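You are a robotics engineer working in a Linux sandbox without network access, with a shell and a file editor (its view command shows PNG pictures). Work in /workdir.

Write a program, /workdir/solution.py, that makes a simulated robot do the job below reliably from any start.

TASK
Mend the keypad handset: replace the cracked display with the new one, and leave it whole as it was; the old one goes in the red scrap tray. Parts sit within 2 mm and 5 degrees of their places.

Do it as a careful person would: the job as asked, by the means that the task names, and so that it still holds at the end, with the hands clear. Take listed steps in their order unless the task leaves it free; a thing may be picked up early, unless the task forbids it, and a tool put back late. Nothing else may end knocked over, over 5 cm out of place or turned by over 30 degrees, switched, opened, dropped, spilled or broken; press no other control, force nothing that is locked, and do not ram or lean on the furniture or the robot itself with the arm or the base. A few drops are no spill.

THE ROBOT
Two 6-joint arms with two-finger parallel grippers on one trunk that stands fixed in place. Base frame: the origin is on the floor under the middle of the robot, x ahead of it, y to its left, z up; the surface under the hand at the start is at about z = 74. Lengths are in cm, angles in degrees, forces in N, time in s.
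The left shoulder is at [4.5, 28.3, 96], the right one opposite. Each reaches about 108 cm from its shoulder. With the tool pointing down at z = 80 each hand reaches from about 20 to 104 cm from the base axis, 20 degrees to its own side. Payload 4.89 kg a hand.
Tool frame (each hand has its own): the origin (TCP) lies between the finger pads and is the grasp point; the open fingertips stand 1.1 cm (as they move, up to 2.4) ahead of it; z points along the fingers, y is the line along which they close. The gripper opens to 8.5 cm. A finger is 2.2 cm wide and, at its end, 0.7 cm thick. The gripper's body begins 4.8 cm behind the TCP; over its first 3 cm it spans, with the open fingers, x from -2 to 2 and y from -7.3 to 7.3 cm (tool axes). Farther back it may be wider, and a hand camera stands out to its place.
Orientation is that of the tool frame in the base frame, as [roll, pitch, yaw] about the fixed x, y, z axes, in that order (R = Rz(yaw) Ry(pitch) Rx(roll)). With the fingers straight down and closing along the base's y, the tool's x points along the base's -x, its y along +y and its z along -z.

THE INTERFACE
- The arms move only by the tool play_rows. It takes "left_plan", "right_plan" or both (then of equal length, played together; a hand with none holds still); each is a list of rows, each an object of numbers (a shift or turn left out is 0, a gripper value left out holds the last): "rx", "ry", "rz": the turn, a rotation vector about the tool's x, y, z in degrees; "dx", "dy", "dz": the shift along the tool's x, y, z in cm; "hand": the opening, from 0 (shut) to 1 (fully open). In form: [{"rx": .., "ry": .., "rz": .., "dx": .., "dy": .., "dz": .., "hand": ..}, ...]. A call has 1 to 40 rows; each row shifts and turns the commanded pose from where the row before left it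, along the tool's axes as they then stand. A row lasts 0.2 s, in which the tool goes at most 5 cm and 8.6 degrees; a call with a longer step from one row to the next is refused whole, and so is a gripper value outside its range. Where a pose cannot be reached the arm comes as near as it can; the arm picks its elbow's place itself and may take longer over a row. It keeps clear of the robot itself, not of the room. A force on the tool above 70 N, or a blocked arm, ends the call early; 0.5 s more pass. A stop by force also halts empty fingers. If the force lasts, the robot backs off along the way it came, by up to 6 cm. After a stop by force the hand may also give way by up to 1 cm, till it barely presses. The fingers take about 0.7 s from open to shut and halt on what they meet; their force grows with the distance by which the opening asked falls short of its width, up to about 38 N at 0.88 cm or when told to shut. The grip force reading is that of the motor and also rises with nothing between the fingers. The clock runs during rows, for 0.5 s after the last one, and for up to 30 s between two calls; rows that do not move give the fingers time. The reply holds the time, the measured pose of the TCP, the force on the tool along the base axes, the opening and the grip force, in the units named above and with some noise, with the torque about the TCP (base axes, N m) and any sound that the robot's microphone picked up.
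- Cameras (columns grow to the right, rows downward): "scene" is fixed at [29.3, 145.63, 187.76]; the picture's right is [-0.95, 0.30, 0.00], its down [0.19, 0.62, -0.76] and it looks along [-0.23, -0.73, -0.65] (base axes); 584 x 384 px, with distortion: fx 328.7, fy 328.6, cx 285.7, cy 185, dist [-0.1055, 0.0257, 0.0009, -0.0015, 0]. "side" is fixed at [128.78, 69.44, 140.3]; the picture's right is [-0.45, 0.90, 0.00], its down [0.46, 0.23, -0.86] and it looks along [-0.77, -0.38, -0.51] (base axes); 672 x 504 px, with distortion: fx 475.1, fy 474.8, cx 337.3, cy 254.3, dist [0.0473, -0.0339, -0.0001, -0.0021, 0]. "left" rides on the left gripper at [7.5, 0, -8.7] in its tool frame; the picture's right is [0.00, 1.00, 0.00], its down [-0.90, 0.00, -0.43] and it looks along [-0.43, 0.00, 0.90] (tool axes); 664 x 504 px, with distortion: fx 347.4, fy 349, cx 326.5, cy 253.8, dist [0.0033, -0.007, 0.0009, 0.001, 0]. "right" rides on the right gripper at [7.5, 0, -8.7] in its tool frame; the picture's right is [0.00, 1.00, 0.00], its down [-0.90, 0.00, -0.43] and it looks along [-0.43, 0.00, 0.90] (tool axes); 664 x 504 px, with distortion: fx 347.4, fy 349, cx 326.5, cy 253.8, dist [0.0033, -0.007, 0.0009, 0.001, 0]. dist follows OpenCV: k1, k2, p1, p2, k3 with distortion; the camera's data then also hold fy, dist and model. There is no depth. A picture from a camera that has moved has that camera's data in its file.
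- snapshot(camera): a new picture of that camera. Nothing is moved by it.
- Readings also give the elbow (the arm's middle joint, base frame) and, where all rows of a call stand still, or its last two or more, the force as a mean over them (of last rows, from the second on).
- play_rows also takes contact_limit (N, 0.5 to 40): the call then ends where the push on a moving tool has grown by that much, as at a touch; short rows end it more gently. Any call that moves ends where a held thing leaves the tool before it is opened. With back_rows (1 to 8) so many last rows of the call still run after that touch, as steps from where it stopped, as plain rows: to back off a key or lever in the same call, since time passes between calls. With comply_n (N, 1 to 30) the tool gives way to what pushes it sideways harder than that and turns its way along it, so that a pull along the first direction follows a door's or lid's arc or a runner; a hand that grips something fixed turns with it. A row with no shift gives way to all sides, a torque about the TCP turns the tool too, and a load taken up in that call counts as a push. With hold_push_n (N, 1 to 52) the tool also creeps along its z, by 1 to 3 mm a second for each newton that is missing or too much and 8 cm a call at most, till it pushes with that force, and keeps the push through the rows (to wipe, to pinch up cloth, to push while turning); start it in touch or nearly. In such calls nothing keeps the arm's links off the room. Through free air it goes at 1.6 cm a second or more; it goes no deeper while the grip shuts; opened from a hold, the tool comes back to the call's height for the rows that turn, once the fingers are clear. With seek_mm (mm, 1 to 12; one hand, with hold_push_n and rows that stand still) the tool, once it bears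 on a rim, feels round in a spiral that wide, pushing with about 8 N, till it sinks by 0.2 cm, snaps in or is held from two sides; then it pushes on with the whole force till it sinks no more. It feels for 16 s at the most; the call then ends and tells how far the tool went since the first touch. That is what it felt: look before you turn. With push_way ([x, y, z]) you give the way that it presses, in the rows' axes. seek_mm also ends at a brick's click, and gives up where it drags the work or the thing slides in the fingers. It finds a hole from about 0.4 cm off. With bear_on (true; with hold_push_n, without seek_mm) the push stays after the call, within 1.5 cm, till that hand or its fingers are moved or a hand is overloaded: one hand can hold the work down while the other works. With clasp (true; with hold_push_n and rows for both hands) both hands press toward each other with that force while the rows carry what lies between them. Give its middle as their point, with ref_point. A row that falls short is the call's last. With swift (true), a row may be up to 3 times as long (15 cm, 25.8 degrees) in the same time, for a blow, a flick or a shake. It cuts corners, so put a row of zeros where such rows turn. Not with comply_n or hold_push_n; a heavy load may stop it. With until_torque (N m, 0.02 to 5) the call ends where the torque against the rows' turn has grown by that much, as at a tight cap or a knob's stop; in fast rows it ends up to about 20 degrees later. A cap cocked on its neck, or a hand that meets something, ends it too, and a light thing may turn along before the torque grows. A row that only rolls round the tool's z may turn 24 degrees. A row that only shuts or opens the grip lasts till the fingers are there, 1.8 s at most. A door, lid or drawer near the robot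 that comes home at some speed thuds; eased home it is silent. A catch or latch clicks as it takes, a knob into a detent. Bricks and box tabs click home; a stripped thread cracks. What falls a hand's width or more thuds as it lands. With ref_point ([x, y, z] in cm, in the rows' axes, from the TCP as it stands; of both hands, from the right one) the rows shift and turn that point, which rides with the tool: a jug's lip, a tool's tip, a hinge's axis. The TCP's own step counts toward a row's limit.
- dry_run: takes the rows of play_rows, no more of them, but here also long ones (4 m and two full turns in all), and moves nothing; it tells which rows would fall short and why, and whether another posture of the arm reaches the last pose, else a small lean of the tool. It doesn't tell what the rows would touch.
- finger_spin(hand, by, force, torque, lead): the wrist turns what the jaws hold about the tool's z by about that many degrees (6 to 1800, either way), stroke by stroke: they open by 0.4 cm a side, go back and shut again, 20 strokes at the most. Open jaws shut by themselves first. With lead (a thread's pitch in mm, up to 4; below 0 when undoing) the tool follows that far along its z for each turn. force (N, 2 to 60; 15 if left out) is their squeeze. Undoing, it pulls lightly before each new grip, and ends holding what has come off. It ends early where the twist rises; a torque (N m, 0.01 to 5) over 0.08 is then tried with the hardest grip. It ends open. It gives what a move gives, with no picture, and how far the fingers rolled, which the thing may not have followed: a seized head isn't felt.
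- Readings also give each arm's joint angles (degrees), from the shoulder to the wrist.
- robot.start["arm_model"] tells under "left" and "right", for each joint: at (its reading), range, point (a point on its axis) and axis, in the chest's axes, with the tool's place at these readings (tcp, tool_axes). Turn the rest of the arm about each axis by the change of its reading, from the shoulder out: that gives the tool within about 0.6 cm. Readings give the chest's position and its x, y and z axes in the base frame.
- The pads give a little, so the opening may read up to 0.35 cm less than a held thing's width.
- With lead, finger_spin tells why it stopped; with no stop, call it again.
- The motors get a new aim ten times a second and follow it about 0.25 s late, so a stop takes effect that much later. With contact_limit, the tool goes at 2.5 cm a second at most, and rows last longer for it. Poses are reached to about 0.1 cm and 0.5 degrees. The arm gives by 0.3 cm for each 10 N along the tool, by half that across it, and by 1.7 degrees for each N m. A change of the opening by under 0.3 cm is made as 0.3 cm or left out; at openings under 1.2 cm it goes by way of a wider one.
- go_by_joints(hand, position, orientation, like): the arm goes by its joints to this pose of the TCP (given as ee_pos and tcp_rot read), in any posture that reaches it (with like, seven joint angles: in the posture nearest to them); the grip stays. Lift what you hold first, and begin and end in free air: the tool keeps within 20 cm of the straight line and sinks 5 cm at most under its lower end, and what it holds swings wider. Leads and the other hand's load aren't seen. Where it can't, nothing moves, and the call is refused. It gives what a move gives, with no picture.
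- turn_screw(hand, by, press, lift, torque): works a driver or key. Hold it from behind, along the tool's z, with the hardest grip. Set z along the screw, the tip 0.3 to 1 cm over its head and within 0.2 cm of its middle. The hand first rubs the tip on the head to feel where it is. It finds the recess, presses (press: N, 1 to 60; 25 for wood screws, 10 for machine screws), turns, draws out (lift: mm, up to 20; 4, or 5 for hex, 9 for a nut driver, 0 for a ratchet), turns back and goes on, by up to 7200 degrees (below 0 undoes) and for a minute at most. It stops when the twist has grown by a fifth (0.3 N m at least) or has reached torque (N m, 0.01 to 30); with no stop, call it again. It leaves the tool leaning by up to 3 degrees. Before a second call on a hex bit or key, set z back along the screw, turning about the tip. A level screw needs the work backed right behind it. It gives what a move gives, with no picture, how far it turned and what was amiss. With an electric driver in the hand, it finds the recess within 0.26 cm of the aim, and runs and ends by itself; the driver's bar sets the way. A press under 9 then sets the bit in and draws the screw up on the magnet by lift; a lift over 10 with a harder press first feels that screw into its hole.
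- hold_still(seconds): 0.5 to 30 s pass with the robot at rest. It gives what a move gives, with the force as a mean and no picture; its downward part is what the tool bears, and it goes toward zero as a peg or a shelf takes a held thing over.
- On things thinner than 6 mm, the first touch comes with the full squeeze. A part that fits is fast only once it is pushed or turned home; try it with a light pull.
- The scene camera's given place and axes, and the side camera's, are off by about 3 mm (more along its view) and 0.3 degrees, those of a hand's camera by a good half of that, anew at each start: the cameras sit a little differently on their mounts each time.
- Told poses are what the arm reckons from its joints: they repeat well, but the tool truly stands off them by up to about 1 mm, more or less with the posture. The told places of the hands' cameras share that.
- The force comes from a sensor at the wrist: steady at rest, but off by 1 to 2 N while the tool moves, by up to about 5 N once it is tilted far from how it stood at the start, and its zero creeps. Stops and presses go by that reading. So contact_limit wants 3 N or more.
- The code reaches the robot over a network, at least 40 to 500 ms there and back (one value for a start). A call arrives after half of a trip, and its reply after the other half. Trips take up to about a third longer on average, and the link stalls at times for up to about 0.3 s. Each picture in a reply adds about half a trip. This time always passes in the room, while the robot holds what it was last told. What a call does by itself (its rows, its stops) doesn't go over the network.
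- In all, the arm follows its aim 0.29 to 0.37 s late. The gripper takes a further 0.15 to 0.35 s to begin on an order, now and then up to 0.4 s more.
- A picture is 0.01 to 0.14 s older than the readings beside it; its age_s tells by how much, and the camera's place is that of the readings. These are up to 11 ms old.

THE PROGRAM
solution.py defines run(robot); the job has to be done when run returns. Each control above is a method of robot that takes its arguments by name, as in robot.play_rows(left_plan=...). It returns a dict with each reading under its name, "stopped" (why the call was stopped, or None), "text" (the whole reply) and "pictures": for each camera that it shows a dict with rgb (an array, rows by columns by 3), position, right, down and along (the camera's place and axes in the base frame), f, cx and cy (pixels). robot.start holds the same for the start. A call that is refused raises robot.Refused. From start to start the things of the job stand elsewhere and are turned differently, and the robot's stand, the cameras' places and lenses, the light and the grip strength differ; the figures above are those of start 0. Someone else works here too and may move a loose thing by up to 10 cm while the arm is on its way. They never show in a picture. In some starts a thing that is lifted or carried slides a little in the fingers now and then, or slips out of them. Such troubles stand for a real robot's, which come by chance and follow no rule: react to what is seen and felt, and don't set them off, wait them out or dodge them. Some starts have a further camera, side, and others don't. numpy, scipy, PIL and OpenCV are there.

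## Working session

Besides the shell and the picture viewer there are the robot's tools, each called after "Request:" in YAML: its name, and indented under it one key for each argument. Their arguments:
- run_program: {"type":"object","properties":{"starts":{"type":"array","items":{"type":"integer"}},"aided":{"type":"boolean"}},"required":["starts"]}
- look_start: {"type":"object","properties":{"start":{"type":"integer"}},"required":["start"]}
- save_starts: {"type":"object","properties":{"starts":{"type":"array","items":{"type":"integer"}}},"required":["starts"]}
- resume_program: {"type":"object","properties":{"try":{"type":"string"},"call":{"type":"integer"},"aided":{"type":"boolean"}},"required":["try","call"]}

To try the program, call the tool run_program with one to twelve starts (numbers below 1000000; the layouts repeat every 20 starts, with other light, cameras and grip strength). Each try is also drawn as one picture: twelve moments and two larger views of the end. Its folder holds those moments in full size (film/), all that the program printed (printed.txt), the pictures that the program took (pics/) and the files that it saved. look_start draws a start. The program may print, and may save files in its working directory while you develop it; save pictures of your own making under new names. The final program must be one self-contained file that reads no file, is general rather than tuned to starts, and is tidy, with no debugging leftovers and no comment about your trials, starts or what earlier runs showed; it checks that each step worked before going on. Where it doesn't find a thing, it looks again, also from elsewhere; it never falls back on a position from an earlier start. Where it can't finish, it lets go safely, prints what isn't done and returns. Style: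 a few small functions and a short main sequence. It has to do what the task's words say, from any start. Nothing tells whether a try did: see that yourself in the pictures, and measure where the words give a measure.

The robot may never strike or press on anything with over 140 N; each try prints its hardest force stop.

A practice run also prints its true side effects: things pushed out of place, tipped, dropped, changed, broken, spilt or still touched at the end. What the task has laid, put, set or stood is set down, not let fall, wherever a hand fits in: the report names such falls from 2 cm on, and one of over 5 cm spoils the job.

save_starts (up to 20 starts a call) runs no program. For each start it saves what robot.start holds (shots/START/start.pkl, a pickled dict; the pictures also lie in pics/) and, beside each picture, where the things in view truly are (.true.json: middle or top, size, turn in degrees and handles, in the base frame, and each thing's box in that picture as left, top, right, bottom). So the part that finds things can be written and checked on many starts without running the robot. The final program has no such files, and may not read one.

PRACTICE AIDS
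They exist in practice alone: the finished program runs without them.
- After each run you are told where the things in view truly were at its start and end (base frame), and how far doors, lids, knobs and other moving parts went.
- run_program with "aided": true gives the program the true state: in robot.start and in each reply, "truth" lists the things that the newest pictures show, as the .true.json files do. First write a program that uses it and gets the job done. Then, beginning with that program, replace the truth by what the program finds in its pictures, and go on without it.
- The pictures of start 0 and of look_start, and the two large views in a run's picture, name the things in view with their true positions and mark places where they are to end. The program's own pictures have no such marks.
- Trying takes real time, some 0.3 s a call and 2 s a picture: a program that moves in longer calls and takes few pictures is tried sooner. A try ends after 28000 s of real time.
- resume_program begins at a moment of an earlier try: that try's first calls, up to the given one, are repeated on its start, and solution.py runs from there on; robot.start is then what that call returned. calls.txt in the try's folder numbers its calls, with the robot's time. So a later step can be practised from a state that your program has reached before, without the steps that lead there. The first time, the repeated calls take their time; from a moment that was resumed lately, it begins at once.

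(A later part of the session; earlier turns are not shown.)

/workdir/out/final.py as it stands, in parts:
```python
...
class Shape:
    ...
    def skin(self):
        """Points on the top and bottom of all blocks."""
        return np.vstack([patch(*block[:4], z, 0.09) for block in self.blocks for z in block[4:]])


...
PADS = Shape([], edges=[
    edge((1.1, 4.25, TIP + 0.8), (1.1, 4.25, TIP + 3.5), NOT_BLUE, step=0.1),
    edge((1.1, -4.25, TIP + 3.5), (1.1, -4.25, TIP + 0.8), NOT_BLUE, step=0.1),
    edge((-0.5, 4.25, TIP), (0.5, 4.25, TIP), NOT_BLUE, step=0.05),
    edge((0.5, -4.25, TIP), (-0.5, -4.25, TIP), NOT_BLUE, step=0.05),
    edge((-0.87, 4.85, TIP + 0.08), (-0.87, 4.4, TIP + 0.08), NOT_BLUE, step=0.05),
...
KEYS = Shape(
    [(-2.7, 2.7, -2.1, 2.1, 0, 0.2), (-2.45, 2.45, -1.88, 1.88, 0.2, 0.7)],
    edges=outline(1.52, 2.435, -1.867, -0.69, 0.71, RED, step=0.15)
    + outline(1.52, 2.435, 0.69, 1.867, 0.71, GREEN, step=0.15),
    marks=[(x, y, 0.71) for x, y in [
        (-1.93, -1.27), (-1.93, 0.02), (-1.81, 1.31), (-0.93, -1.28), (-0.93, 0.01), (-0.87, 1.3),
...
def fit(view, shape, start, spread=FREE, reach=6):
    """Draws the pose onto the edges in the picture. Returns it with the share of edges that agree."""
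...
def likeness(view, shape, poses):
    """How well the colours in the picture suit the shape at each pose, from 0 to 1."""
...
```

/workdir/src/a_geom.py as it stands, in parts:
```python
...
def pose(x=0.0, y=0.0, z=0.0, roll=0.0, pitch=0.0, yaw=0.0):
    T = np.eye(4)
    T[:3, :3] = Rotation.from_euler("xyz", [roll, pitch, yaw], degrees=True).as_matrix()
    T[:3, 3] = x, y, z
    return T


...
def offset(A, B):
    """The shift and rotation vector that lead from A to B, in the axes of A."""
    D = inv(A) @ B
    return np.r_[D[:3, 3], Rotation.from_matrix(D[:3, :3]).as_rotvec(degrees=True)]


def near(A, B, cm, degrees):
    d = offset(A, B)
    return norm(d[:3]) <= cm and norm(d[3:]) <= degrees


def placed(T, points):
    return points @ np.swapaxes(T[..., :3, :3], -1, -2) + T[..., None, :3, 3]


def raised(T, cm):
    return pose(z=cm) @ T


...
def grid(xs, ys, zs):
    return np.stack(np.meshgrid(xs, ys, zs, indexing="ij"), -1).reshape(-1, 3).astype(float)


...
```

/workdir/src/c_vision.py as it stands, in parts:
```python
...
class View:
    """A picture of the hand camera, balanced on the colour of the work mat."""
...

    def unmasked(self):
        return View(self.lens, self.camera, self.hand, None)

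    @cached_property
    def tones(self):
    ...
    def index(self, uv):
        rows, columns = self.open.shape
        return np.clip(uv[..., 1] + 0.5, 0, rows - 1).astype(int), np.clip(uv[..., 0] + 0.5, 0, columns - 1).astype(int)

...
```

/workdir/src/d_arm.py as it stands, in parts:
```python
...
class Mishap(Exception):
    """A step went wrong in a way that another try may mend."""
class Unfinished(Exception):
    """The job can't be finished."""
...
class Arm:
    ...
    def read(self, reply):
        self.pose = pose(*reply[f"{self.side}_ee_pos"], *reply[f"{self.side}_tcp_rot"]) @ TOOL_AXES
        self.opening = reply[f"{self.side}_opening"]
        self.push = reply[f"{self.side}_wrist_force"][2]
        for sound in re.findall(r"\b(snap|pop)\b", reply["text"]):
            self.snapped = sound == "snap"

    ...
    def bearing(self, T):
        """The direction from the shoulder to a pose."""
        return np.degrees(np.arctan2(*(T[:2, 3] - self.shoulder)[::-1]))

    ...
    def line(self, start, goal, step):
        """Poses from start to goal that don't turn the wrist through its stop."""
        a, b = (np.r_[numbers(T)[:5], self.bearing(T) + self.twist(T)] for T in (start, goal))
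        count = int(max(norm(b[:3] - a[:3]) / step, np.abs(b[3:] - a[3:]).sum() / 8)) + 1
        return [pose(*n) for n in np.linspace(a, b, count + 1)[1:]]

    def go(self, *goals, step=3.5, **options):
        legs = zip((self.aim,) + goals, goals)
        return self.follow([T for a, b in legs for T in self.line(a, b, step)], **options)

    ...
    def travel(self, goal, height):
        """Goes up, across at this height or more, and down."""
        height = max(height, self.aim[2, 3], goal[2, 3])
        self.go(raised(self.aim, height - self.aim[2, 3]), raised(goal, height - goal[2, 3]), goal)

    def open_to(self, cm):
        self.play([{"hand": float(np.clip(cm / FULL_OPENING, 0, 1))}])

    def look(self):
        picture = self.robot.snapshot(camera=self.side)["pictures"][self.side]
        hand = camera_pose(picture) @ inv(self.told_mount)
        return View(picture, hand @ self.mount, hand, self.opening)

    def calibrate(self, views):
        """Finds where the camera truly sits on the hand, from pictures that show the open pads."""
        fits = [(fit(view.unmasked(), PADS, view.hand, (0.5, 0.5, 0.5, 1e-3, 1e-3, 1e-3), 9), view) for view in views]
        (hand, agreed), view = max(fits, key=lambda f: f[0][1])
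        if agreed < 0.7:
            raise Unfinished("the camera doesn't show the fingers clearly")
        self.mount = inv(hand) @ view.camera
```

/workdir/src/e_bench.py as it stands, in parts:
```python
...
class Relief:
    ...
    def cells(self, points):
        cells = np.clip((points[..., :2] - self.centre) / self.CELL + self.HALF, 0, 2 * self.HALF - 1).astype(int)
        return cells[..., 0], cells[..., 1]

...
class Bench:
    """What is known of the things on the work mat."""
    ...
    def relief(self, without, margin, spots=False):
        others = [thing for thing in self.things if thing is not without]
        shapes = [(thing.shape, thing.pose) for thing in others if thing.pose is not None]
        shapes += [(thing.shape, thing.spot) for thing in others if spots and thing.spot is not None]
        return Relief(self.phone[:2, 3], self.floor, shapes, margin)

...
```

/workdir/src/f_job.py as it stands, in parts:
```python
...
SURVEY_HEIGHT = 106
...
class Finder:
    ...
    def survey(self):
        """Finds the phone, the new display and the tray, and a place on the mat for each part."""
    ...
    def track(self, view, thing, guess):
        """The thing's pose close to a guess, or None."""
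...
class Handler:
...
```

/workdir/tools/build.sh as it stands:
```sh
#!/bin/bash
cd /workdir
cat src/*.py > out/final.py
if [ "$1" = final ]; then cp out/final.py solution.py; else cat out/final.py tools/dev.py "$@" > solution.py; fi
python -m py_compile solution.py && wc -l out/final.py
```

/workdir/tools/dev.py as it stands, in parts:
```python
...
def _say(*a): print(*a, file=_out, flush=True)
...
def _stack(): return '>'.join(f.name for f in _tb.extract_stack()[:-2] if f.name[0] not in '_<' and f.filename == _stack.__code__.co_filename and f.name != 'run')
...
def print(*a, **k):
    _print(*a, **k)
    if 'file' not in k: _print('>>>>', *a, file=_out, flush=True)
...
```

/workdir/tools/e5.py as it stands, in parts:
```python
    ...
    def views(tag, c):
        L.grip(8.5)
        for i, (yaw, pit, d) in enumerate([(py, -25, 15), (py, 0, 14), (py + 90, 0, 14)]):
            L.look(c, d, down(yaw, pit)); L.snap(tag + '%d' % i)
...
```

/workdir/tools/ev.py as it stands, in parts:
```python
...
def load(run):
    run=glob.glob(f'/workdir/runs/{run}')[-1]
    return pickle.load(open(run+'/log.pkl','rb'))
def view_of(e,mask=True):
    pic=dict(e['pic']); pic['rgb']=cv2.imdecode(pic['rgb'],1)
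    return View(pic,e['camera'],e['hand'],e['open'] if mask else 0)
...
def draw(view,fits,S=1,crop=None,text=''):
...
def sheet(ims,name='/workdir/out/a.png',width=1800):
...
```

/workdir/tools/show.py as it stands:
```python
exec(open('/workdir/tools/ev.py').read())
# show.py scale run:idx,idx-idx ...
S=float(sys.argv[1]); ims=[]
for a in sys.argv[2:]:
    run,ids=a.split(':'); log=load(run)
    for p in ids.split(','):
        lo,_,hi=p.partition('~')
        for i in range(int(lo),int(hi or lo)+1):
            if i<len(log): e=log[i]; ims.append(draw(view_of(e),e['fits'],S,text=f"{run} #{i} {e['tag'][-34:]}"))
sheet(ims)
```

View /workdir/out/a.png

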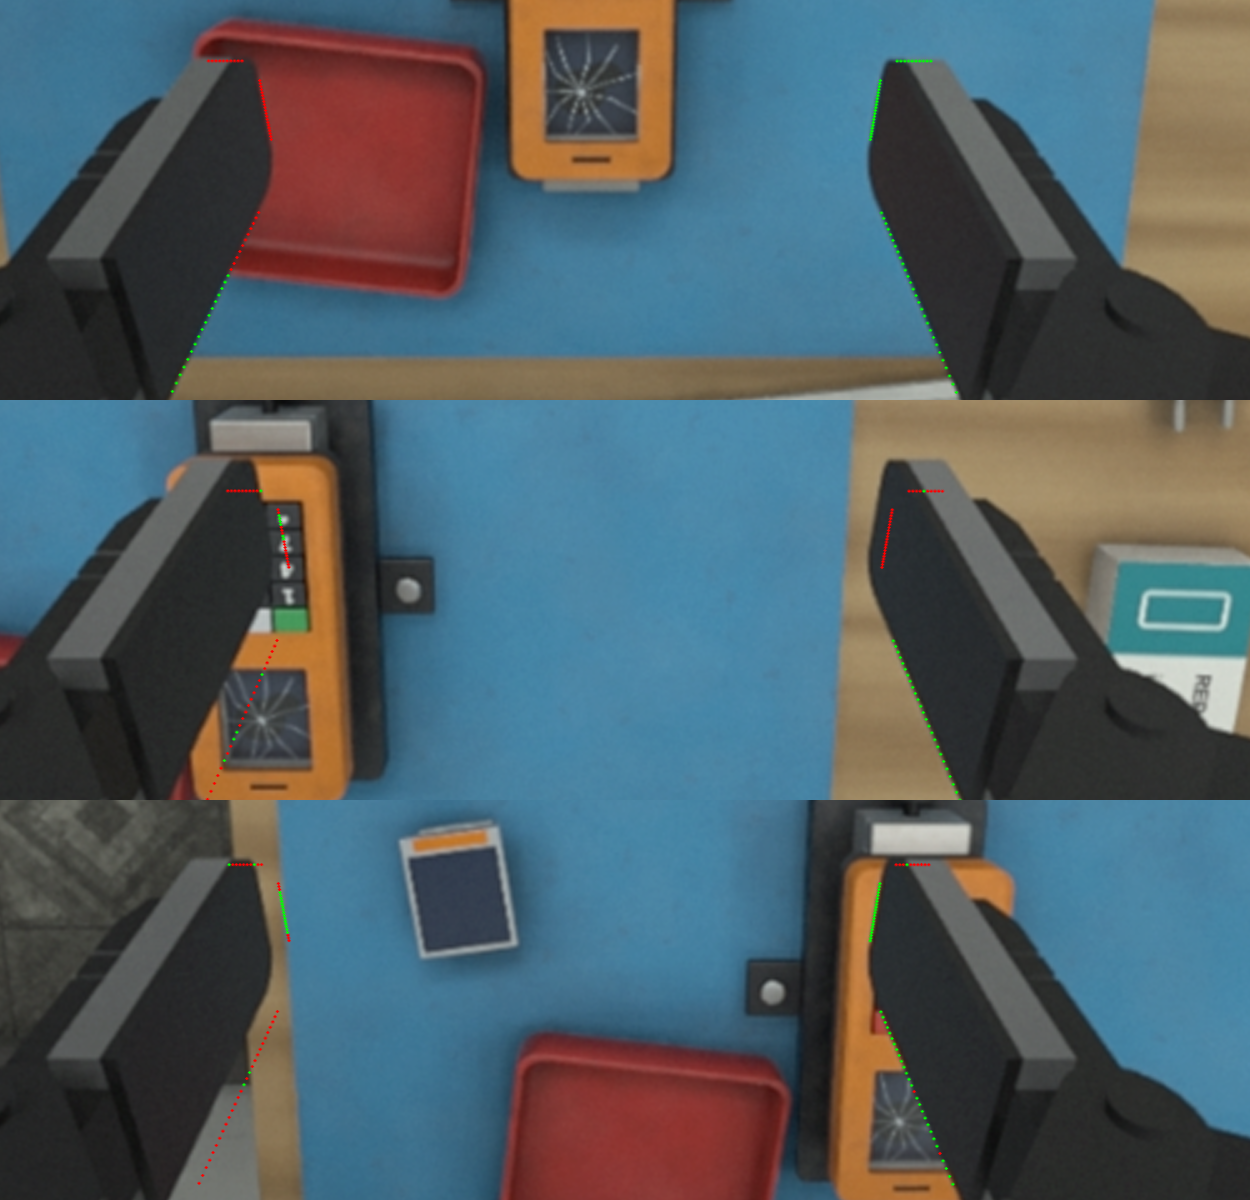

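```bash
cd /workdir; cat > tools/cal.py <<'E'
exec(open('/workdir/tools/ev.py').read())
import time
for r in sorted(glob.glob('/workdir/runs/01[1-9]_*')+glob.glob('/workdir/runs/0[2-9]*')):
    log=pickle.load(open(r+'/log.pkl','rb')); out=[]
    for ids in ((1,2,3),(0,1,2,3)):
        vs=[view_of(log[i],False) for i in ids]; v=vs[0]; v.rgb=np.max([x.rgb for x in vs],0); t=time.time()
        fs=[fit(v,PADS,v.hand@pose(*s),(0.5,0.5,0.5,1e-3,1e-3,1e-3),9) for s in grid([-.3,.3],[-.3,.3],[-.3,.3])]
        T,q=max(fs,key=lambda f:f[1]); out.append('%.2f %s n=%d %.1fs'%(q,offset(v.hand,T)[:3],sum(near(T,f[0],.03,1) for f in fs),time.time()-t))
    print(r[-10:],*out,sep=' | ')
E
python tools/cal.py; sed -n '/c186\|call 188/,/c240/p' runs/013_start6/dev.txt | cut -c1-150; python tools/show.py 0.6 013_start6:68~76
```

```text
011_start0 | 0.85 [-0.22  0.04  0.4 ] n=5 0.1s | 0.92 [-0.22  0.04  0.41] n=5 0.1s
012_start1 | 0.95 [ 0.02  0.02 -0.  ] n=3 0.1s | 0.99 [ 0.02  0.02 -0.01] n=1 0.1s
012_start2 | 0.88 [-0.17  0.19  0.08] n=5 0.1s | 0.91 [-0.17  0.19  0.08] n=7 0.1s
012_start3 | 0.95 [ 0.01 -0.13  0.19] n=5 0.1s | 0.93 [ 0.01 -0.13  0.2 ] n=6 0.1s
012_start7 | 0.86 [-0.24 -0.14 -0.09] n=4 0.1s | 0.89 [-0.24 -0.14 -0.09] n=2 0.1s
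013_start1 | 0.95 [ 0.02  0.02 -0.01] n=3 0.1s | 0.99 [ 0.02  0.02 -0.  ] n=1 0.1s
013_start4 | 0.92 [-0.02  0.21 -0.07] n=5 0.1s | 0.93 [-0.02  0.21 -0.07] n=5 0.1s
013_start5 | 0.92 [ 0.13  0.02 -0.25] n=6 0.1s | 0.97 [ 0.13  0.02 -0.25] n=5 0.1s
013_start6 | 0.86 [-0.06 -0.01  0.37] n=4 0.1s | 0.93 [-0.07 -0.01  0.36] n=6 0.1s
013_start8 | 0.91 [-0.14 -0.36 -0.13] n=4 0.1s | 0.92 [-0.14 -0.36 -0.13] n=4 0.1s
013_start9 | 0.88 [-0.1  -0.06  0.01] n=2 0.1s | 0.87 [-0.11 -0.07  0.02] n=2 0.1s
#67 c186 assemble>pick>held key mat q 0.90/0.94 at [-11.12   9.02  -2.41   0.14  -0.12   0.34] err [ 0.   -0.07 -0.04  0.17] 
   call 188 t225 assemble>seat>carry F [-0.8, -0.1, 0.1] z 81.47 open 3.12 row 8 : the held thing left the tool; th
>>>> key mat: stopped in row 8 (left hand): the held thing left the tool; the commanded pose is now the measured one
#68 c192 assemble>find key mat q 0.99/1.00 at [-5.19  1.63  0.87  1.91  2.34 -2.94] err [ 0.05 -0.05  0.15 -0.12] tilt 3/3 
#69 c194 assemble>set_aside>find key mat q 1.00/1.00 at [-5.19  1.65  0.88  1.93  2.34 -2.98] err [ 0.05 -0.03  0.16 -0.15] tilt 3/3 
   grip key mat [-0.    0.    2.49 -0.    0.    0.  ] 3.76 5.0 0.1s
#70 c198 assemble>set_aside>pick>lying key mat q 0.96/1.00 at [-5.17  1.65  0.86  2.19  2.08 -2.96] err [ 0.07 -0.03  0.14 -0.13] tilt 3/3 
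#71 c200 assemble>set_aside>pick>lying key mat q 0.93/1.00 at [-5.18  1.63  0.88  2.06  2.19 -3.06] err [ 0.06 -0.04  0.15 -0.23] tilt 3/3 
#72 c203 assemble>set_aside>pick>held key mat q 0.92/0.94 at [-5.16  1.66  1.89  1.89  2.31 -3.04] err [ 0.02 -0.1   0.17 -0.22] tilt 3/2 
   spot key mat [-11.   9.  -0.] 0.1s
#73 c205 assemble>set_aside>put_aside>carry>held key mat q 0.88/0.94 at [-11.08   9.13  -0.67   0.08   0.05  -0.07] err [-0.02 -0.02  0.01 -0.25] 
#74 c207 assemble>set_aside>put_aside>set_down>held key mat q 0.88/0.94 at [-10.93   8.9   -2.82  -0.32  -0.26  -0.1 ] err [ 0.06 -0.04 -0.05 -0.28] 
#75 c209 assemble>set_aside>put_aside>set_down>held key mat q 0.86/0.94 at [-11.05   9.    -3.4    0.06  -0.1    0.41] err [ 0.   -0.02 -0.02  0.23] 
#76 c215 assemble>set_aside>find key mat q 1.00/1.00 at [-11.11   9.07  -3.44   0.08  -0.6    0.51] err [ 0.02 -0.02 -0.06  0.33] 
#77 c217 assemble>find inner frame q 0.98/0.97 seat [ 0.03  0.02  0.02 -0.04  0.52 -0.  ] err [ 0.05 -0.05  0.   -0.18] 
#78 c219 assemble>find key mat q 1.00/1.00 at [-11.12   9.08  -3.42  -0.18  -0.54   0.49] err [ 0.   -0.01 -0.04  0.32] 
   grip key mat [-0.    0.    2.49 -0.    0.    0.  ] 3.76 5.0 0.1s
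#79 c223 assemble>pick>lying key mat q 0.96/1.00 at [-11.13   9.07  -3.41  -0.1   -0.12   0.57] err [ 0.   -0.02 -0.03  0.39] 
#80 c225 assemble>pick>lying key mat q 0.90/1.00 at [-11.12   9.06  -3.41  -0.08  -0.03   0.55] err [ 0.01 -0.02 -0.03  0.37] 
#81 c228 assemble>pick>held key mat q 0.85/0.94 at [-11.15   9.05  -2.43  -0.14  -0.17   0.49] err [-0.02 -0.04 -0.05  0.32] 
#82 c231 assemble>seat>carry>held key mat q 0.87/0.94 seat [-0.07  0.01  0.64  0.07  0.21  0.03] err [-0.05 -0.05 -0.08 -0.14] 
#83 c233 assemble>seat>align>held key mat q 0.88/0.94 seat [ 0.1   0.01  0.77 -0.02 -0.04  0.06] err [-0.01 -0.06 -0.05 -0.11] 
#84 c235 assemble>seat>align>held key mat q 0.91/0.94 seat [-0.04  0.02  0.86 -0.18  0.09  0.06] err [-0.01 -0.04  0.04 -0.12] 
#85 c237 assemble>seat>align>held key mat q 0.91/0.94 seat [-0.03  0.01  0.54  0.    0.2   0.02] err [-0.01 -0.05  0.02 -0.16] 
   call 238 t283 assemble>seat>steer>feel F [-0.4, -0.3, 0.8] z 80.84 open 3.76 row 9 : the force on the tool changed by
#86 c240 assemble>seat>held key mat q 0.90/0.94 seat [-0.04  0.04  0.05  0.04 -0.1   0.01] err [-0.02 -0.02  0.02 -0.16] 
```

View /workdir/out/a.png

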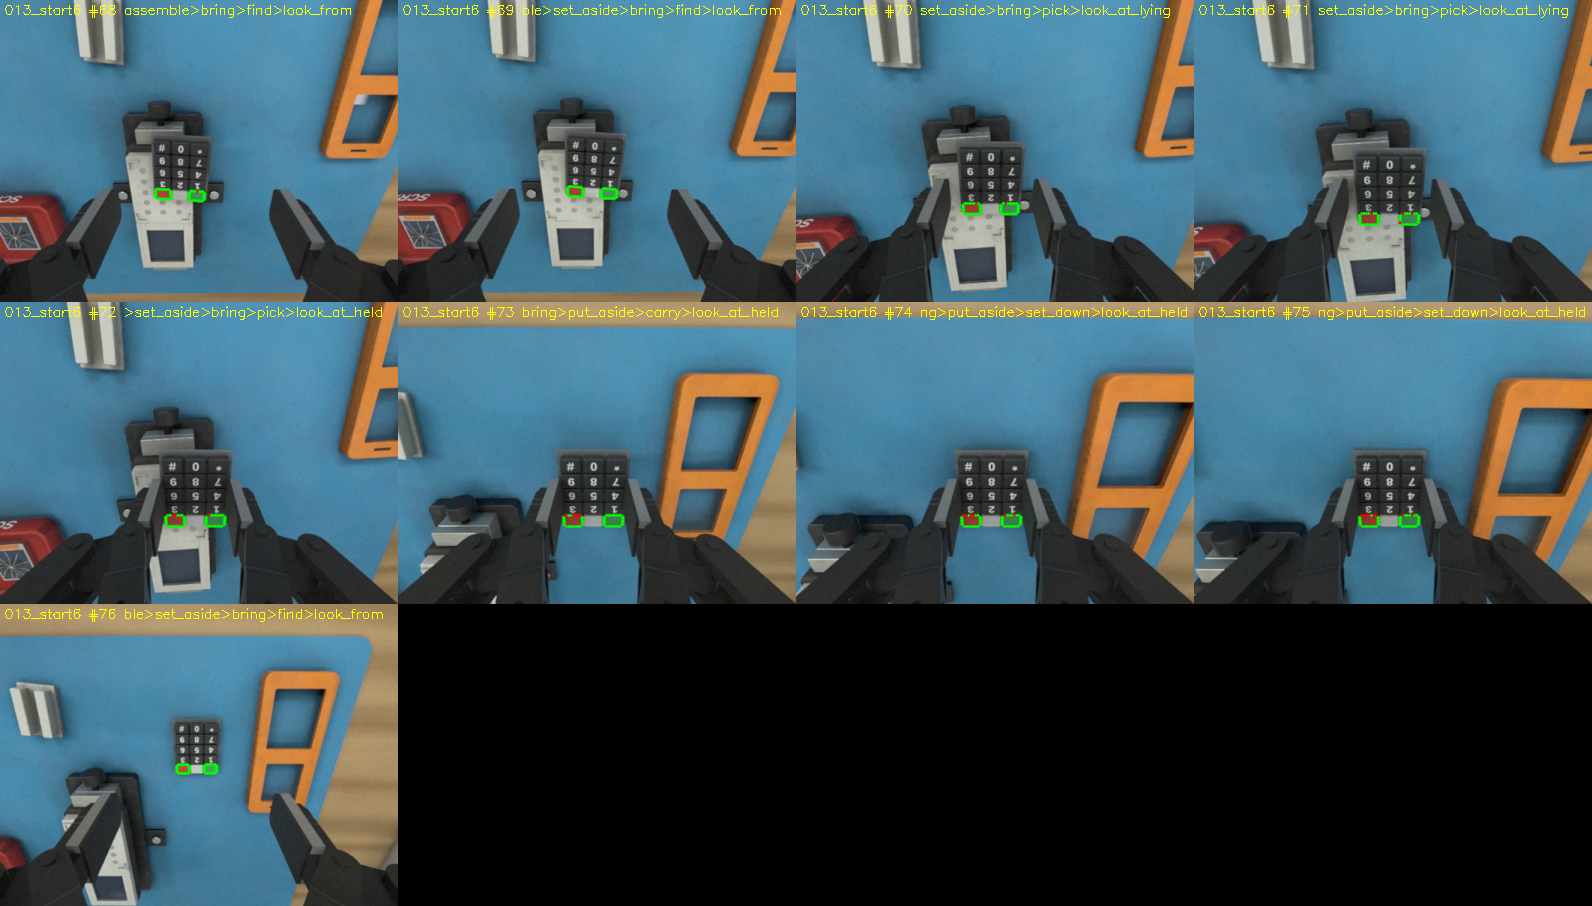

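```bash
cd /workdir; python - <<'E'
def sub(f,a,b):
    s=open(f).read(); assert s.count(a)>=1,(f,a); open(f,'w').write(s.replace(a,b,1))
A='src/d_arm.py'
s=open(A).read(); i=s.index('    def calibrate')
open(A,'w').write(s[:i]+'''    def calibrate(self, views):
        """Finds where the camera truly sits on the hand, from pictures that show the dark, open pads."""
        view = View(views[0].lens, views[0].camera, views[0].hand, None)
        view.rgb = np.max([each.rgb for each in views], 0)
        starts = [view.hand @ pose(*shift) for shift in product((0, -0.35, 0.35), repeat=3)]
        hand, agreed = max((fit(view, PADS, T, (0.5, 0.5, 0.5, 1e-3, 1e-3, 1e-3), 9) for T in starts), key=lambda f: f[1])
        if agreed < 0.6:
            raise Unfinished("the camera doesn't show the fingers clearly")
        self.mount = inv(hand) @ view.camera
''')
sub('src/c_vision.py','''    def unmasked(self):
        return View(self.lens, self.camera, self.hand, None)

''','')
E
cat > tools/chaos.py <<'E'

# ---- simulated slips (development only) ----
import os as _os
_CH = dict(p=0.75, most=2, parts=None)
_rng = np.random.default_rng()
_count, _H = {}, []
_hinit = Handler.__init__
def _hi(self, *a): _hinit(self, *a); _H.append(self)
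Handler.__init__ = _hi
_follow = Arm.follow
def _chaos_follow(self, poses, **o):
    st = _stack()
    if not _H or 'carry' not in st or len(poses) < 4: return _follow(self, poses, **o)
    h = _H[0]; part = h.held; key = (part.name, st.split('>')[0])
    if _CH['parts'] and not any(p in part.name for p in _CH['parts']): return _follow(self, poses, **o)
    if _count.get(key, 0) >= _CH['most'] or _rng.random() > _CH['p']: return _follow(self, poses, **o)
    rel = h.bench.relief(part, 0.0); fine = [T for a, b in zip([self.aim] + poses, poses) for T in self.line(a, b, 0.25)]
    idx = np.cumsum([len(self.line(a, b, 0.25)) for a, b in zip([self.aim] + poses, poses)])
    def risky(T):
        P = T @ h.in_hand; c = rel.heights[rel.cells(P[:3, 3])]; pts = placed(P, part.shape.skin[::5]); return rel.heights[rel.cells(pts)].max() > c + 1.2
    ok = [i for i, T in enumerate(fine) if risky(T)]
    if not ok: return _follow(self, poses, **o)
    i = int(_rng.choice(ok)); k = int(np.searchsorted(idx, i + 1)); _count[key] = _count.get(key, 0) + 1
    _follow(self, poses[:k] + [fine[i]], **o)
    _say('   DROP', part.name, 'from', offset(h.bench.phone, self.pose @ h.in_hand)[[0, 1, 2, 5]])
    self.open_to(h.width + 1.0); self.go(raised(self.aim, 0.5)); self.open_to(h.width - 0.7)
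    raise Mishap('simulated slip')
Arm.follow = _chaos_follow
E
tools/build.sh tools/chaos.py
```

```text
960 out/final.py
```

Request:
run_program:
  starts: [0,8,5,1]
  aided: true

```text
start 0: the program ran to its end; ended at 177 s after 112 calls; force stops 0; side effects: none; picture: runs/014_start0/film.png
truly, at the start (base frame, cm): new display middle [47.0, 4.7, 75.8], turned -105.0 degrees; inner frame middle [60.3, 4.1, 78.1], turned -135.0 degrees; key mat middle [58.3, 6.1, 78.7], turned -135.0 degrees; phone body middle [60.3, 4.0, 77.4], turned -135.0 degrees; front cover middle [60.3, 4.0, 78.2], turned -135.0 degrees; cracked display middle [62.4, 1.9, 77.9], turned -135.0 degrees; keypad scrap top [49.6, -9.1, 74.6], turned 142.0 degrees; red scrap tray middle [49.6, -9.1, 75.3], turned 142.0 degrees; display rest middle [47.0, 4.7, 74.9], turned -105.0 degrees; leaflet middle [87.2, -11.4, 87.3], turned -132.0 degrees; black charger middle [78.3, 36.3, 75.0], turned -40.0 degrees
truly, at the end (base frame, cm): new display middle [47.0, 4.7, 75.8], turned -105.0 degrees; inner frame middle [60.3, 4.0, 78.1], turned -135.0 degrees; key mat middle [59.0, 12.3, 75.2], turned -116.0 degrees; phone body middle [60.3, 4.0, 77.4], turned -135.0 degrees; front cover middle [64.4, 23.9, 74.8], turned -135.0 degrees; cracked display middle [62.4, 1.9, 77.9], turned -135.0 degrees; keypad scrap top [49.6, -9.1, 74.6], turned 142.0 degrees; display rest middle [47.0, 4.7, 74.9], turned -105.0 degrees; red scrap tray middle [49.6, -9.1, 75.3], turned 142.0 degrees; black charger middle [78.3, 36.3, 75.0], turned -40.0 degrees; leaflet middle [87.2, -11.4, 87.3], turned -132.0 degrees; boxed phone middle [89.0, 25.6, 74.8], turned -47.0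 degrees
truly, parts that move: brown mailer right inner wall turns from 90 (shut) to 0 (open) degrees: 0 at the start, 0 to 0 on the way, 0 at the end; brown mailer right wall top turns from 90 (shut) to 0 (open) degrees: 0 at the start, 0 to 0 on the way, 0 at the end; brown mailer right outer wall turns from 90 (shut) to 0 (open) degrees: -0 at the start, -0 to -0 on the way, -0 at the end; brown mailer right front ear turns from 90 (shut) to 0 (open) degrees: -0 at the start, -0 to -0 on the way, -0 at the end; brown mailer right back ear turns from 90 (shut) to 0 (open) degrees: 0 at the start, 0 to 0 on the way, 0 at the end
key mat: simulated slip
key mat: simulated slip
key mat: it isn't where it was
key mat: it isn't where it was
key mat: it isn't where it was
key mat: it isn't where it was
Not done: the key mat couldn't be laid on the mat.
calls 112 pictures 34 time 177.2

start 8: the program ran to its end; ended at 219 s after 164 calls; force stops 0; side effects: none; picture: runs/014_start8/film.png
truly, at the start (base frame, cm): new display middle [52.0, 2.3, 75.8], turned -127.0 degrees; inner frame middle [67.4, 11.1, 78.1], turned -135.0 degrees; key mat middle [65.3, 13.1, 78.7], turned -135.0 degrees; phone body middle [67.4, 11.1, 77.4], turned -135.0 degrees; front cover middle [67.4, 11.1, 78.2], turned -135.0 degrees; cracked display middle [69.5, 9.0, 77.9], turned -135.0 degrees; keypad scrap top [65.5, -1.1, 74.6], turned 38.0 degrees; red scrap tray middle [65.5, -1.1, 75.3], turned 38.0 degrees; display rest middle [52.0, 2.3, 74.9], turned -127.0 degrees; leaflet middle [87.9, -9.8, 87.3], turned -129.0 degrees; black charger middle [85.4, 43.4, 75.0], turned -40.0 degrees
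truly, at the end (base frame, cm): new display middle [52.0, 2.3, 75.8], turned -127.0 degrees; inner frame middle [72.2, 14.2, 75.2], turned -134.0 degrees; key mat middle [66.0, 25.4, 74.5], turned -135.0 degrees; phone body middle [67.4, 11.1, 77.4], turned -135.0 degrees; front cover middle [71.5, 31.0, 74.8], turned -135.0 degrees; cracked display middle [69.5, 9.0, 77.9], turned -135.0 degrees; keypad scrap top [65.5, -1.1, 74.6], turned 38.0 degrees; red scrap tray middle [65.5, -1.1, 75.3], turned 38.0 degrees; leaflet middle [87.9, -9.8, 87.3], turned -129.0 degrees; display rest middle [52.0, 2.3, 74.9], turned -127.0 degrees; boxed phone middle [96.0, 32.6, 74.8], turned -47.0 degrees; black charger middle [85.4, 43.4, 75.0], turned -40.0 degrees
truly, parts that move: brown mailer right inner wall turns from 90 (shut) to 0 (open) degrees: 0 at the start, 0 to 0 on the way, 0 at the end; brown mailer right wall top turns from 90 (shut) to 0 (open) degrees: 0 at the start, 0 to 0 on the way, 0 at the end; brown mailer right outer wall turns from 90 (shut) to 0 (open) degrees: -0 at the start, -0 to -0 on the way, -0 at the end; brown mailer right front ear turns from 90 (shut) to 0 (open) degrees: -0 at the start, -0 to -0 on the way, -0 at the end; brown mailer right back ear turns from 90 (shut) to 0 (open) degrees: 0 at the start, 0 to 0 on the way, 0 at the end
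front cover: simulated slip
front cover: simulated slip
inner frame: simulated slip
inner frame: the fingers don't get down beside it
inner frame: the fingers don't get down beside it
inner frame: something is in the fingers' way
inner frame: the fingers don't get down beside it
inner frame: something is in the fingers' way
Not done: the inner frame couldn't be laid on the mat.
calls 164 pictures 48 time 219.1

start 5: the program ran to its end; ended at 362 s after 276 calls; force stops 0; side effects: none; picture: runs/014_start5/film.png
truly, at the start (base frame, cm): new display middle [45.3, 4.6, 75.8], turned -113.0 degrees; inner frame middle [63.8, 7.6, 78.1], turned -135.0 degrees; key mat middle [61.8, 9.6, 78.7], turned -135.0 degrees; phone body middle [63.9, 7.6, 77.4], turned -135.0 degrees; front cover middle [63.9, 7.6, 78.2], turned -135.0 degrees; cracked display middle [66.0, 5.4, 77.9], turned -135.0 degrees; keypad scrap top [52.0, -5.6, 74.6], turned 56.0 degrees; red scrap tray middle [52.0, -5.6, 75.3], turned 56.0 degrees; leaflet middle [82.2, -13.0, 87.3], turned -138.0 degrees; display rest middle [45.3, 4.6, 74.9], turned -113.0 degrees; black charger middle [81.9, 39.9, 75.0], turned -40.0 degrees
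truly, at the end (base frame, cm): new display middle [65.9, 5.4, 77.9], turned -135.0 degrees; inner frame middle [69.0, 10.3, 75.2], turned -135.0 degrees; key mat middle [62.1, 21.6, 74.5], turned -135.0 degrees; phone body middle [63.9, 7.6, 77.4], turned -135.0 degrees; front cover middle [67.9, 27.5, 74.8], turned -135.0 degrees; cracked display middle [54.3, -3.5, 74.8], turned -124.0 degrees; keypad scrap top [52.0, -5.6, 74.6], turned 56.0 degrees; leaflet middle [82.2, -13.0, 87.3], turned -138.0 degrees; red scrap tray middle [52.0, -5.6, 75.3], turned 56.0 degrees; display rest middle [45.3, 4.6, 74.9], turned -113.0 degrees; boxed phone middle [92.5, 29.1, 74.8], turned -47.0 degrees; black charger middle [81.9, 39.9, 75.0], turned -40.0 degrees
truly, parts that move: brown mailer right inner wall turns from 90 (shut) to 0 (open) degrees: 0 at the start, 0 to 0 on the way, 0 at the end; brown mailer right wall top turns from 90 (shut) to 0 (open) degrees: 0 at the start, 0 to 0 on the way, 0 at the end; brown mailer right outer wall turns from 90 (shut) to 0 (open) degrees: -0 at the start, -0 to -0 on the way, -0 at the end; brown mailer right front ear turns from 90 (shut) to 0 (open) degrees: -0 at the start, -0 to -0 on the way, -0 at the end; brown mailer right back ear turns from 90 (shut) to 0 (open) degrees: 0 at the start, 0 to 0 on the way, 0 at the end; brown mailer right lid wing turns from 90 (shut) to 0 (open) degrees: 0 at the start, 0 to 0 on the way, 0 at the end
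front cover: simulated slip
front cover: simulated slip
inner frame: simulated slip
cracked display: simulated slip
inner frame: simulated slip
inner frame: the fingers don't get down beside it
inner frame: the fingers don't get down beside it
inner frame: the fingers don't get down beside it
inner frame: the fingers don't get down beside it
inner frame: the fingers don't get down beside it
inner frame: the fingers don't get down beside it
Not done: the inner frame couldn't be laid on the mat.
calls 276 pictures 85 time 362.0

start 1: the program ran to its end; ended at 110 s after 58 calls; force stops 0; side effects: none; picture: runs/014_start1/film.png
truly, at the start (base frame, cm): new display middle [44.3, 4.2, 75.8], turned -160.0 degrees; inner frame middle [56.7, 0.5, 78.1], turned -135.0 degrees; key mat middle [54.7, 2.5, 78.7], turned -135.0 degrees; phone body middle [56.8, 0.5, 77.4], turned -135.0 degrees; front cover middle [56.8, 0.5, 78.2], turned -135.0 degrees; cracked display middle [58.9, -1.6, 77.9], turned -135.0 degrees; keypad scrap top [43.3, -13.9, 74.6], turned 46.0 degrees; leaflet middle [83.9, -13.8, 87.3], turned -141.0 degrees; display rest middle [44.3, 4.2, 74.9], turned -160.0 degrees; red scrap tray middle [43.3, -13.9, 75.3], turned 46.0 degrees; black charger middle [74.8, 32.8, 75.0], turned -40.0 degrees
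truly, at the end (base frame, cm): new display middle [44.3, 4.2, 75.8], turned -160.0 degrees; inner frame middle [56.7, 0.5, 78.1], turned -135.0 degrees; key mat middle [54.7, 2.5, 78.7], turned -135.0 degrees; phone body middle [56.8, 0.5, 77.4], turned -135.0 degrees; front cover middle [61.9, 7.6, 75.0], turned 30.0 degrees; cracked display middle [58.9, -1.6, 77.9], turned -135.0 degrees; keypad scrap top [43.3, -13.9, 74.6], turned 46.0 degrees; display rest middle [44.3, 4.2, 74.9], turned -160.0 degrees; red scrap tray middle [43.3, -13.9, 75.3], turned 46.0 degrees
truly, parts that move: brown mailer right inner wall turns from 90 (shut) to 0 (open) degrees: 0 at the start, 0 to 0 on the way, 0 at the end; brown mailer right wall top turns from 90 (shut) to 0 (open) degrees: 0 at the start, 0 to 0 on the way, 0 at the end
front cover: simulated slip
Not done: the front cover isn't to be seen.
calls 58 pictures 23 time 109.7
```

```bash
cd /workdir; for s in 0 8 5 1; do echo == $s; grep -A1 -E 'DROP' runs/014_start$s/dev.txt | grep DROP; grep -A1 -E '>>>> .*slip' runs/014_start$s/dev.txt | grep '^#' | cut -c1-150; tail -n 7 runs/014_start$s/dev.txt | head -n 5 | cut -c1-150; done; python tools/show.py 0.66 014_start0:25,26,27 014_start8:35,36,37 014_start5:72,73,74 014_start1:11,12,13
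```

```text
== 0
   DROP key mat from [-6.98  4.45  1.17  0.43]
   DROP key mat from [-7.4   4.54 -0.54  9.15]
#19 c57 set_aside>find key mat q 1.00/1.00 at [ -7.47   4.57  -2.77 -18.44  -1.95   8.86] err [-0.11 -0.16  0.57  0.2 ] tilt 18/18 
#23 c74 set_aside>find key mat q 1.00/1.00 at [ -6.73   4.83  -2.76 -13.19   2.26  18.93] err [-0.03 -0.12  0.59  0.29] tilt 13/13 
#31 c102 set_aside>find key mat q 1.00/1.00 at [ -6.72   4.82  -2.77 -13.2    1.91  18.96] err [-0.03 -0.14  0.57  0.31] tilt 13/13 
   grip key mat [ 0.    0.    2.33  0.    0.   90.  ] 4.9 6.1 0.1s
#32 c106 set_aside>pick>lying key mat NONE true [-6.74  4.95 -3.34  0.    0.   18.73] tilt 13 
>>>> key mat: it isn't where it was
#33 c110 set_aside>find key mat q 1.00/1.00 at [ -6.71   4.85  -2.8  -13.13   1.75  18.94] err [-0.01 -0.11  0.54  0.29] tilt 13/13 
== 8
   DROP front cover from [-2.46  3.83  1.85 -0.06]
   DROP front cover from [-3.63  5.67  1.2  17.64]
   DROP inner frame from [ 1.15  4.48  0.96 -0.2 ]
#11 c34 set_aside>find front cover q 0.89/1.00 at [ -3.44   5.81  -1.74 -39.4   -8.23  21.82] err [-0.02 -0.46  1.67 -0.5 ] tilt 39/39 
#16 c54 set_aside>find front cover q 0.94/1.00 at [ -3.74   5.59  -2.91 -11.81   0.04   1.9 ] err [-0.01 -0.22  0.5  -0.37] tilt 11/11 
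#36 c118 set_aside>find inner frame q 0.83/1.00 at [  1.21   5.48  -3.04 -14.48  -1.76   0.82] err [ 0.07 -0.14  0.37 -0.45] tilt 14/14 
#46 c155 set_aside>find inner frame q 0.98/1.00 at [  1.19   5.46  -2.98 -14.42  -1.1    1.21] err [ 0.04 -0.16  0.43 -0.06] tilt 14/14 
   grip inner frame [ 5.53 -0.06  2.6   0.   15.    0.  ] 4.9 6.1 0.0s
   call 158 t211 set_aside>pick>feel F [1.5, -0.2, 0.1] z 78.38 open 6.12 row 11 : the force on the tool changed b
>>>> inner frame: something is in the fingers' way
#47 c162 set_aside>find inner frame q 0.98/1.00 at [  1.19   5.48  -2.97 -14.22  -1.08   1.24] err [ 0.04 -0.14  0.44 -0.03] tilt 14/14 
== 5
   DROP front cover from [-3.33  5.05  1.79 -0.01]
   DROP front cover from [-3.31  5.63  0.61 -1.6 ]
   DROP inner frame from [ 1.21  4.83  0.91 -0.05]
   DROP cracked display from [  1.1  -14.02  -0.57   8.81]
   DROP inner frame from [ 1.23  4.49  0.92 -0.33]
#11 c34 set_aside>find front cover q 0.78/1.00 at [-3.28  5.55 -3.03 -8.93 -0.18 -1.88] err [ 0.08 -0.09  0.37  0.21] tilt 11/8 
#15 c51 set_aside>find front cover q 0.94/1.00 at [ -4.06   5.46  -2.92 -10.79  -0.27   1.8 ] err [ 0.08 -0.11  0.48 -0.1 ] tilt 11/10 
#36 c117 set_aside>find inner frame q 0.87/1.00 at [  1.7    6.12  -3.17 -11.19  -2.03   3.32] err [ 0.18 -0.02  0.23 -0.58] tilt 12/11 
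#49 c160 throw_out>find cracked display q 1.00/0.92 at [  1.02 -14.55  -3.    -0.28  -0.04  10.77] err [ 0.03  0.03 -0.   -0.13] 
#65 c212 assemble>find inner frame q 0.80/1.00 at [  1.77   5.51  -3.09 -13.82  -2.12  -1.  ] err [ 0.11 -0.05  0.31 -0.9 ] tilt 14/13 
#82 c268 assemble>set_aside>pick>lying inner frame q 0.93/1.00 at [  1.73   5.45  -2.87 -13.99   0.43  -0.14] err [ 0.06 -0.11  0.53 -0.04] tilt 14/13
   call 269 t353 assemble>set_aside>pick>steer>feel F [1.8, 0.4, 1.2] z 77.86 open 6.11 row 4 : the force on the tool changed by
#83 c270 assemble>set_aside>pick>lying inner frame q 0.91/1.00 at [  1.75   5.46  -2.86 -13.78   0.42  -0.15] err [ 0.09 -0.1   0.54 -0.05] tilt 14/13
>>>> inner frame: the fingers don't get down beside it
#84 c274 assemble>set_aside>find inner frame q 0.91/1.00 at [  1.76   5.47  -2.99 -13.95  -1.39  -0.62] err [ 0.09 -0.09  0.41 -0.52] tilt 14/14 
== 1
   DROP front cover from [-1.62  2.39  1.76 -0.01]
#11 c34 set_aside>find front cover NONE true [ -1.46   8.64  -3.41   0.     0.   164.97] tilt 175 2.0s
#18 c48 set_aside>find front cover q 0.74/1.00 at [ -1.5    8.68  -3.01  -3.87  -2.13 -14.72] err [   0.05   -0.03    0.4  -179.56] tilt 175/4 
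#19 c50 set_aside>find front cover NONE true [ -1.46   8.64  -3.41   0.     0.   164.97] tilt 175 1.8s
#20 c52 set_aside>find front cover NONE true [ -1.46   8.64  -3.41   0.     0.   164.97] tilt 175 3.4s
#21 c54 set_aside>find front cover NONE true [ -1.46   8.64  -3.41   0.     0.   164.97] tilt 175 1.9s
#22 c56 set_aside>find front cover NONE true [ -1.46   8.64  -3.41   0.     0.   164.97] tilt 175 2.7s
```

View /workdir/out/a.png

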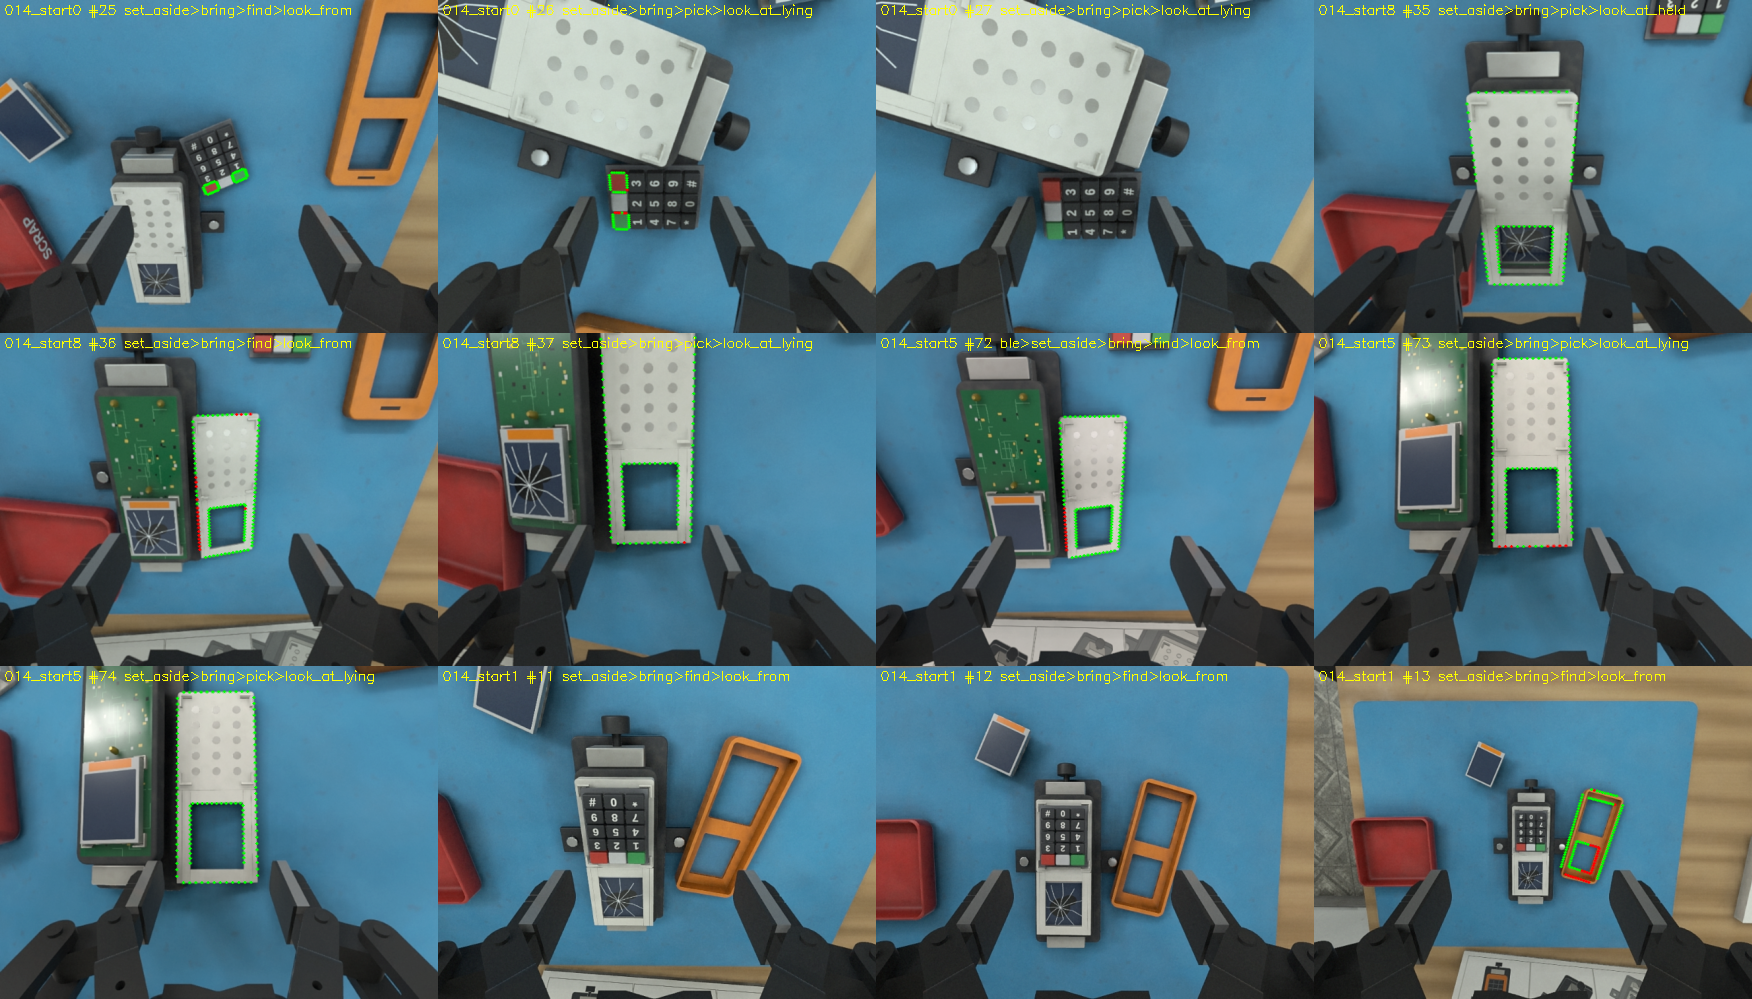

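```bash
cd /workdir; cat > /tmp/t.py <<'E'
exec(open('/workdir/tools/ev.py').read())
log=load('014_start0'); e=log[27]; v=view_of(e); T0=log[26]['fits'][0][1]
T,q=fit(v,KEYS,T0); print(q,likeness(v,KEYS,T),offset(T0,T))
im=draw(v,[(KEYS,T)],2,(150,150,500,450)); m=cv2.resize(v.open,None,fx=2,fy=2)[300:900,300:1000]; im[m==0]//=2; im[m==0,2]+=60
sheet([im])
E
python /tmp/t.py
cat > tools/glare.py <<'E'

def _run(robot):
    arm, bench = Arm(robot, "left"), Bench(); finder = Finder(arm, bench)
    other = Arm(robot, "right"); other.travel(pose(35, -45, SURVEY_HEIGHT + 6), other.pose[2, 3] + 8)
    finder.survey()
    for thing, dz in ((bench.new, 0),):
        P = thing.pose.copy()
        for yaw in range(-130, 131, 26):
            for x, pitch in ((0, 0), (3.5, 0), (6.5, 0)):
                T = pose(*P[:2, 3], bench.floor + 7.0, yaw=arm.bearing(P) + yaw) @ pose(x - 2.5)
                arm.go(T); v = arm.look(); finder.track(v, thing, P)
E
tools/build.sh tools/glare.py
```

```text
0.5644055345004663 0.9526844 [ 0.02  0.06 -0.02  0.4  -1.22  0.1 ]
960 out/final.py
```

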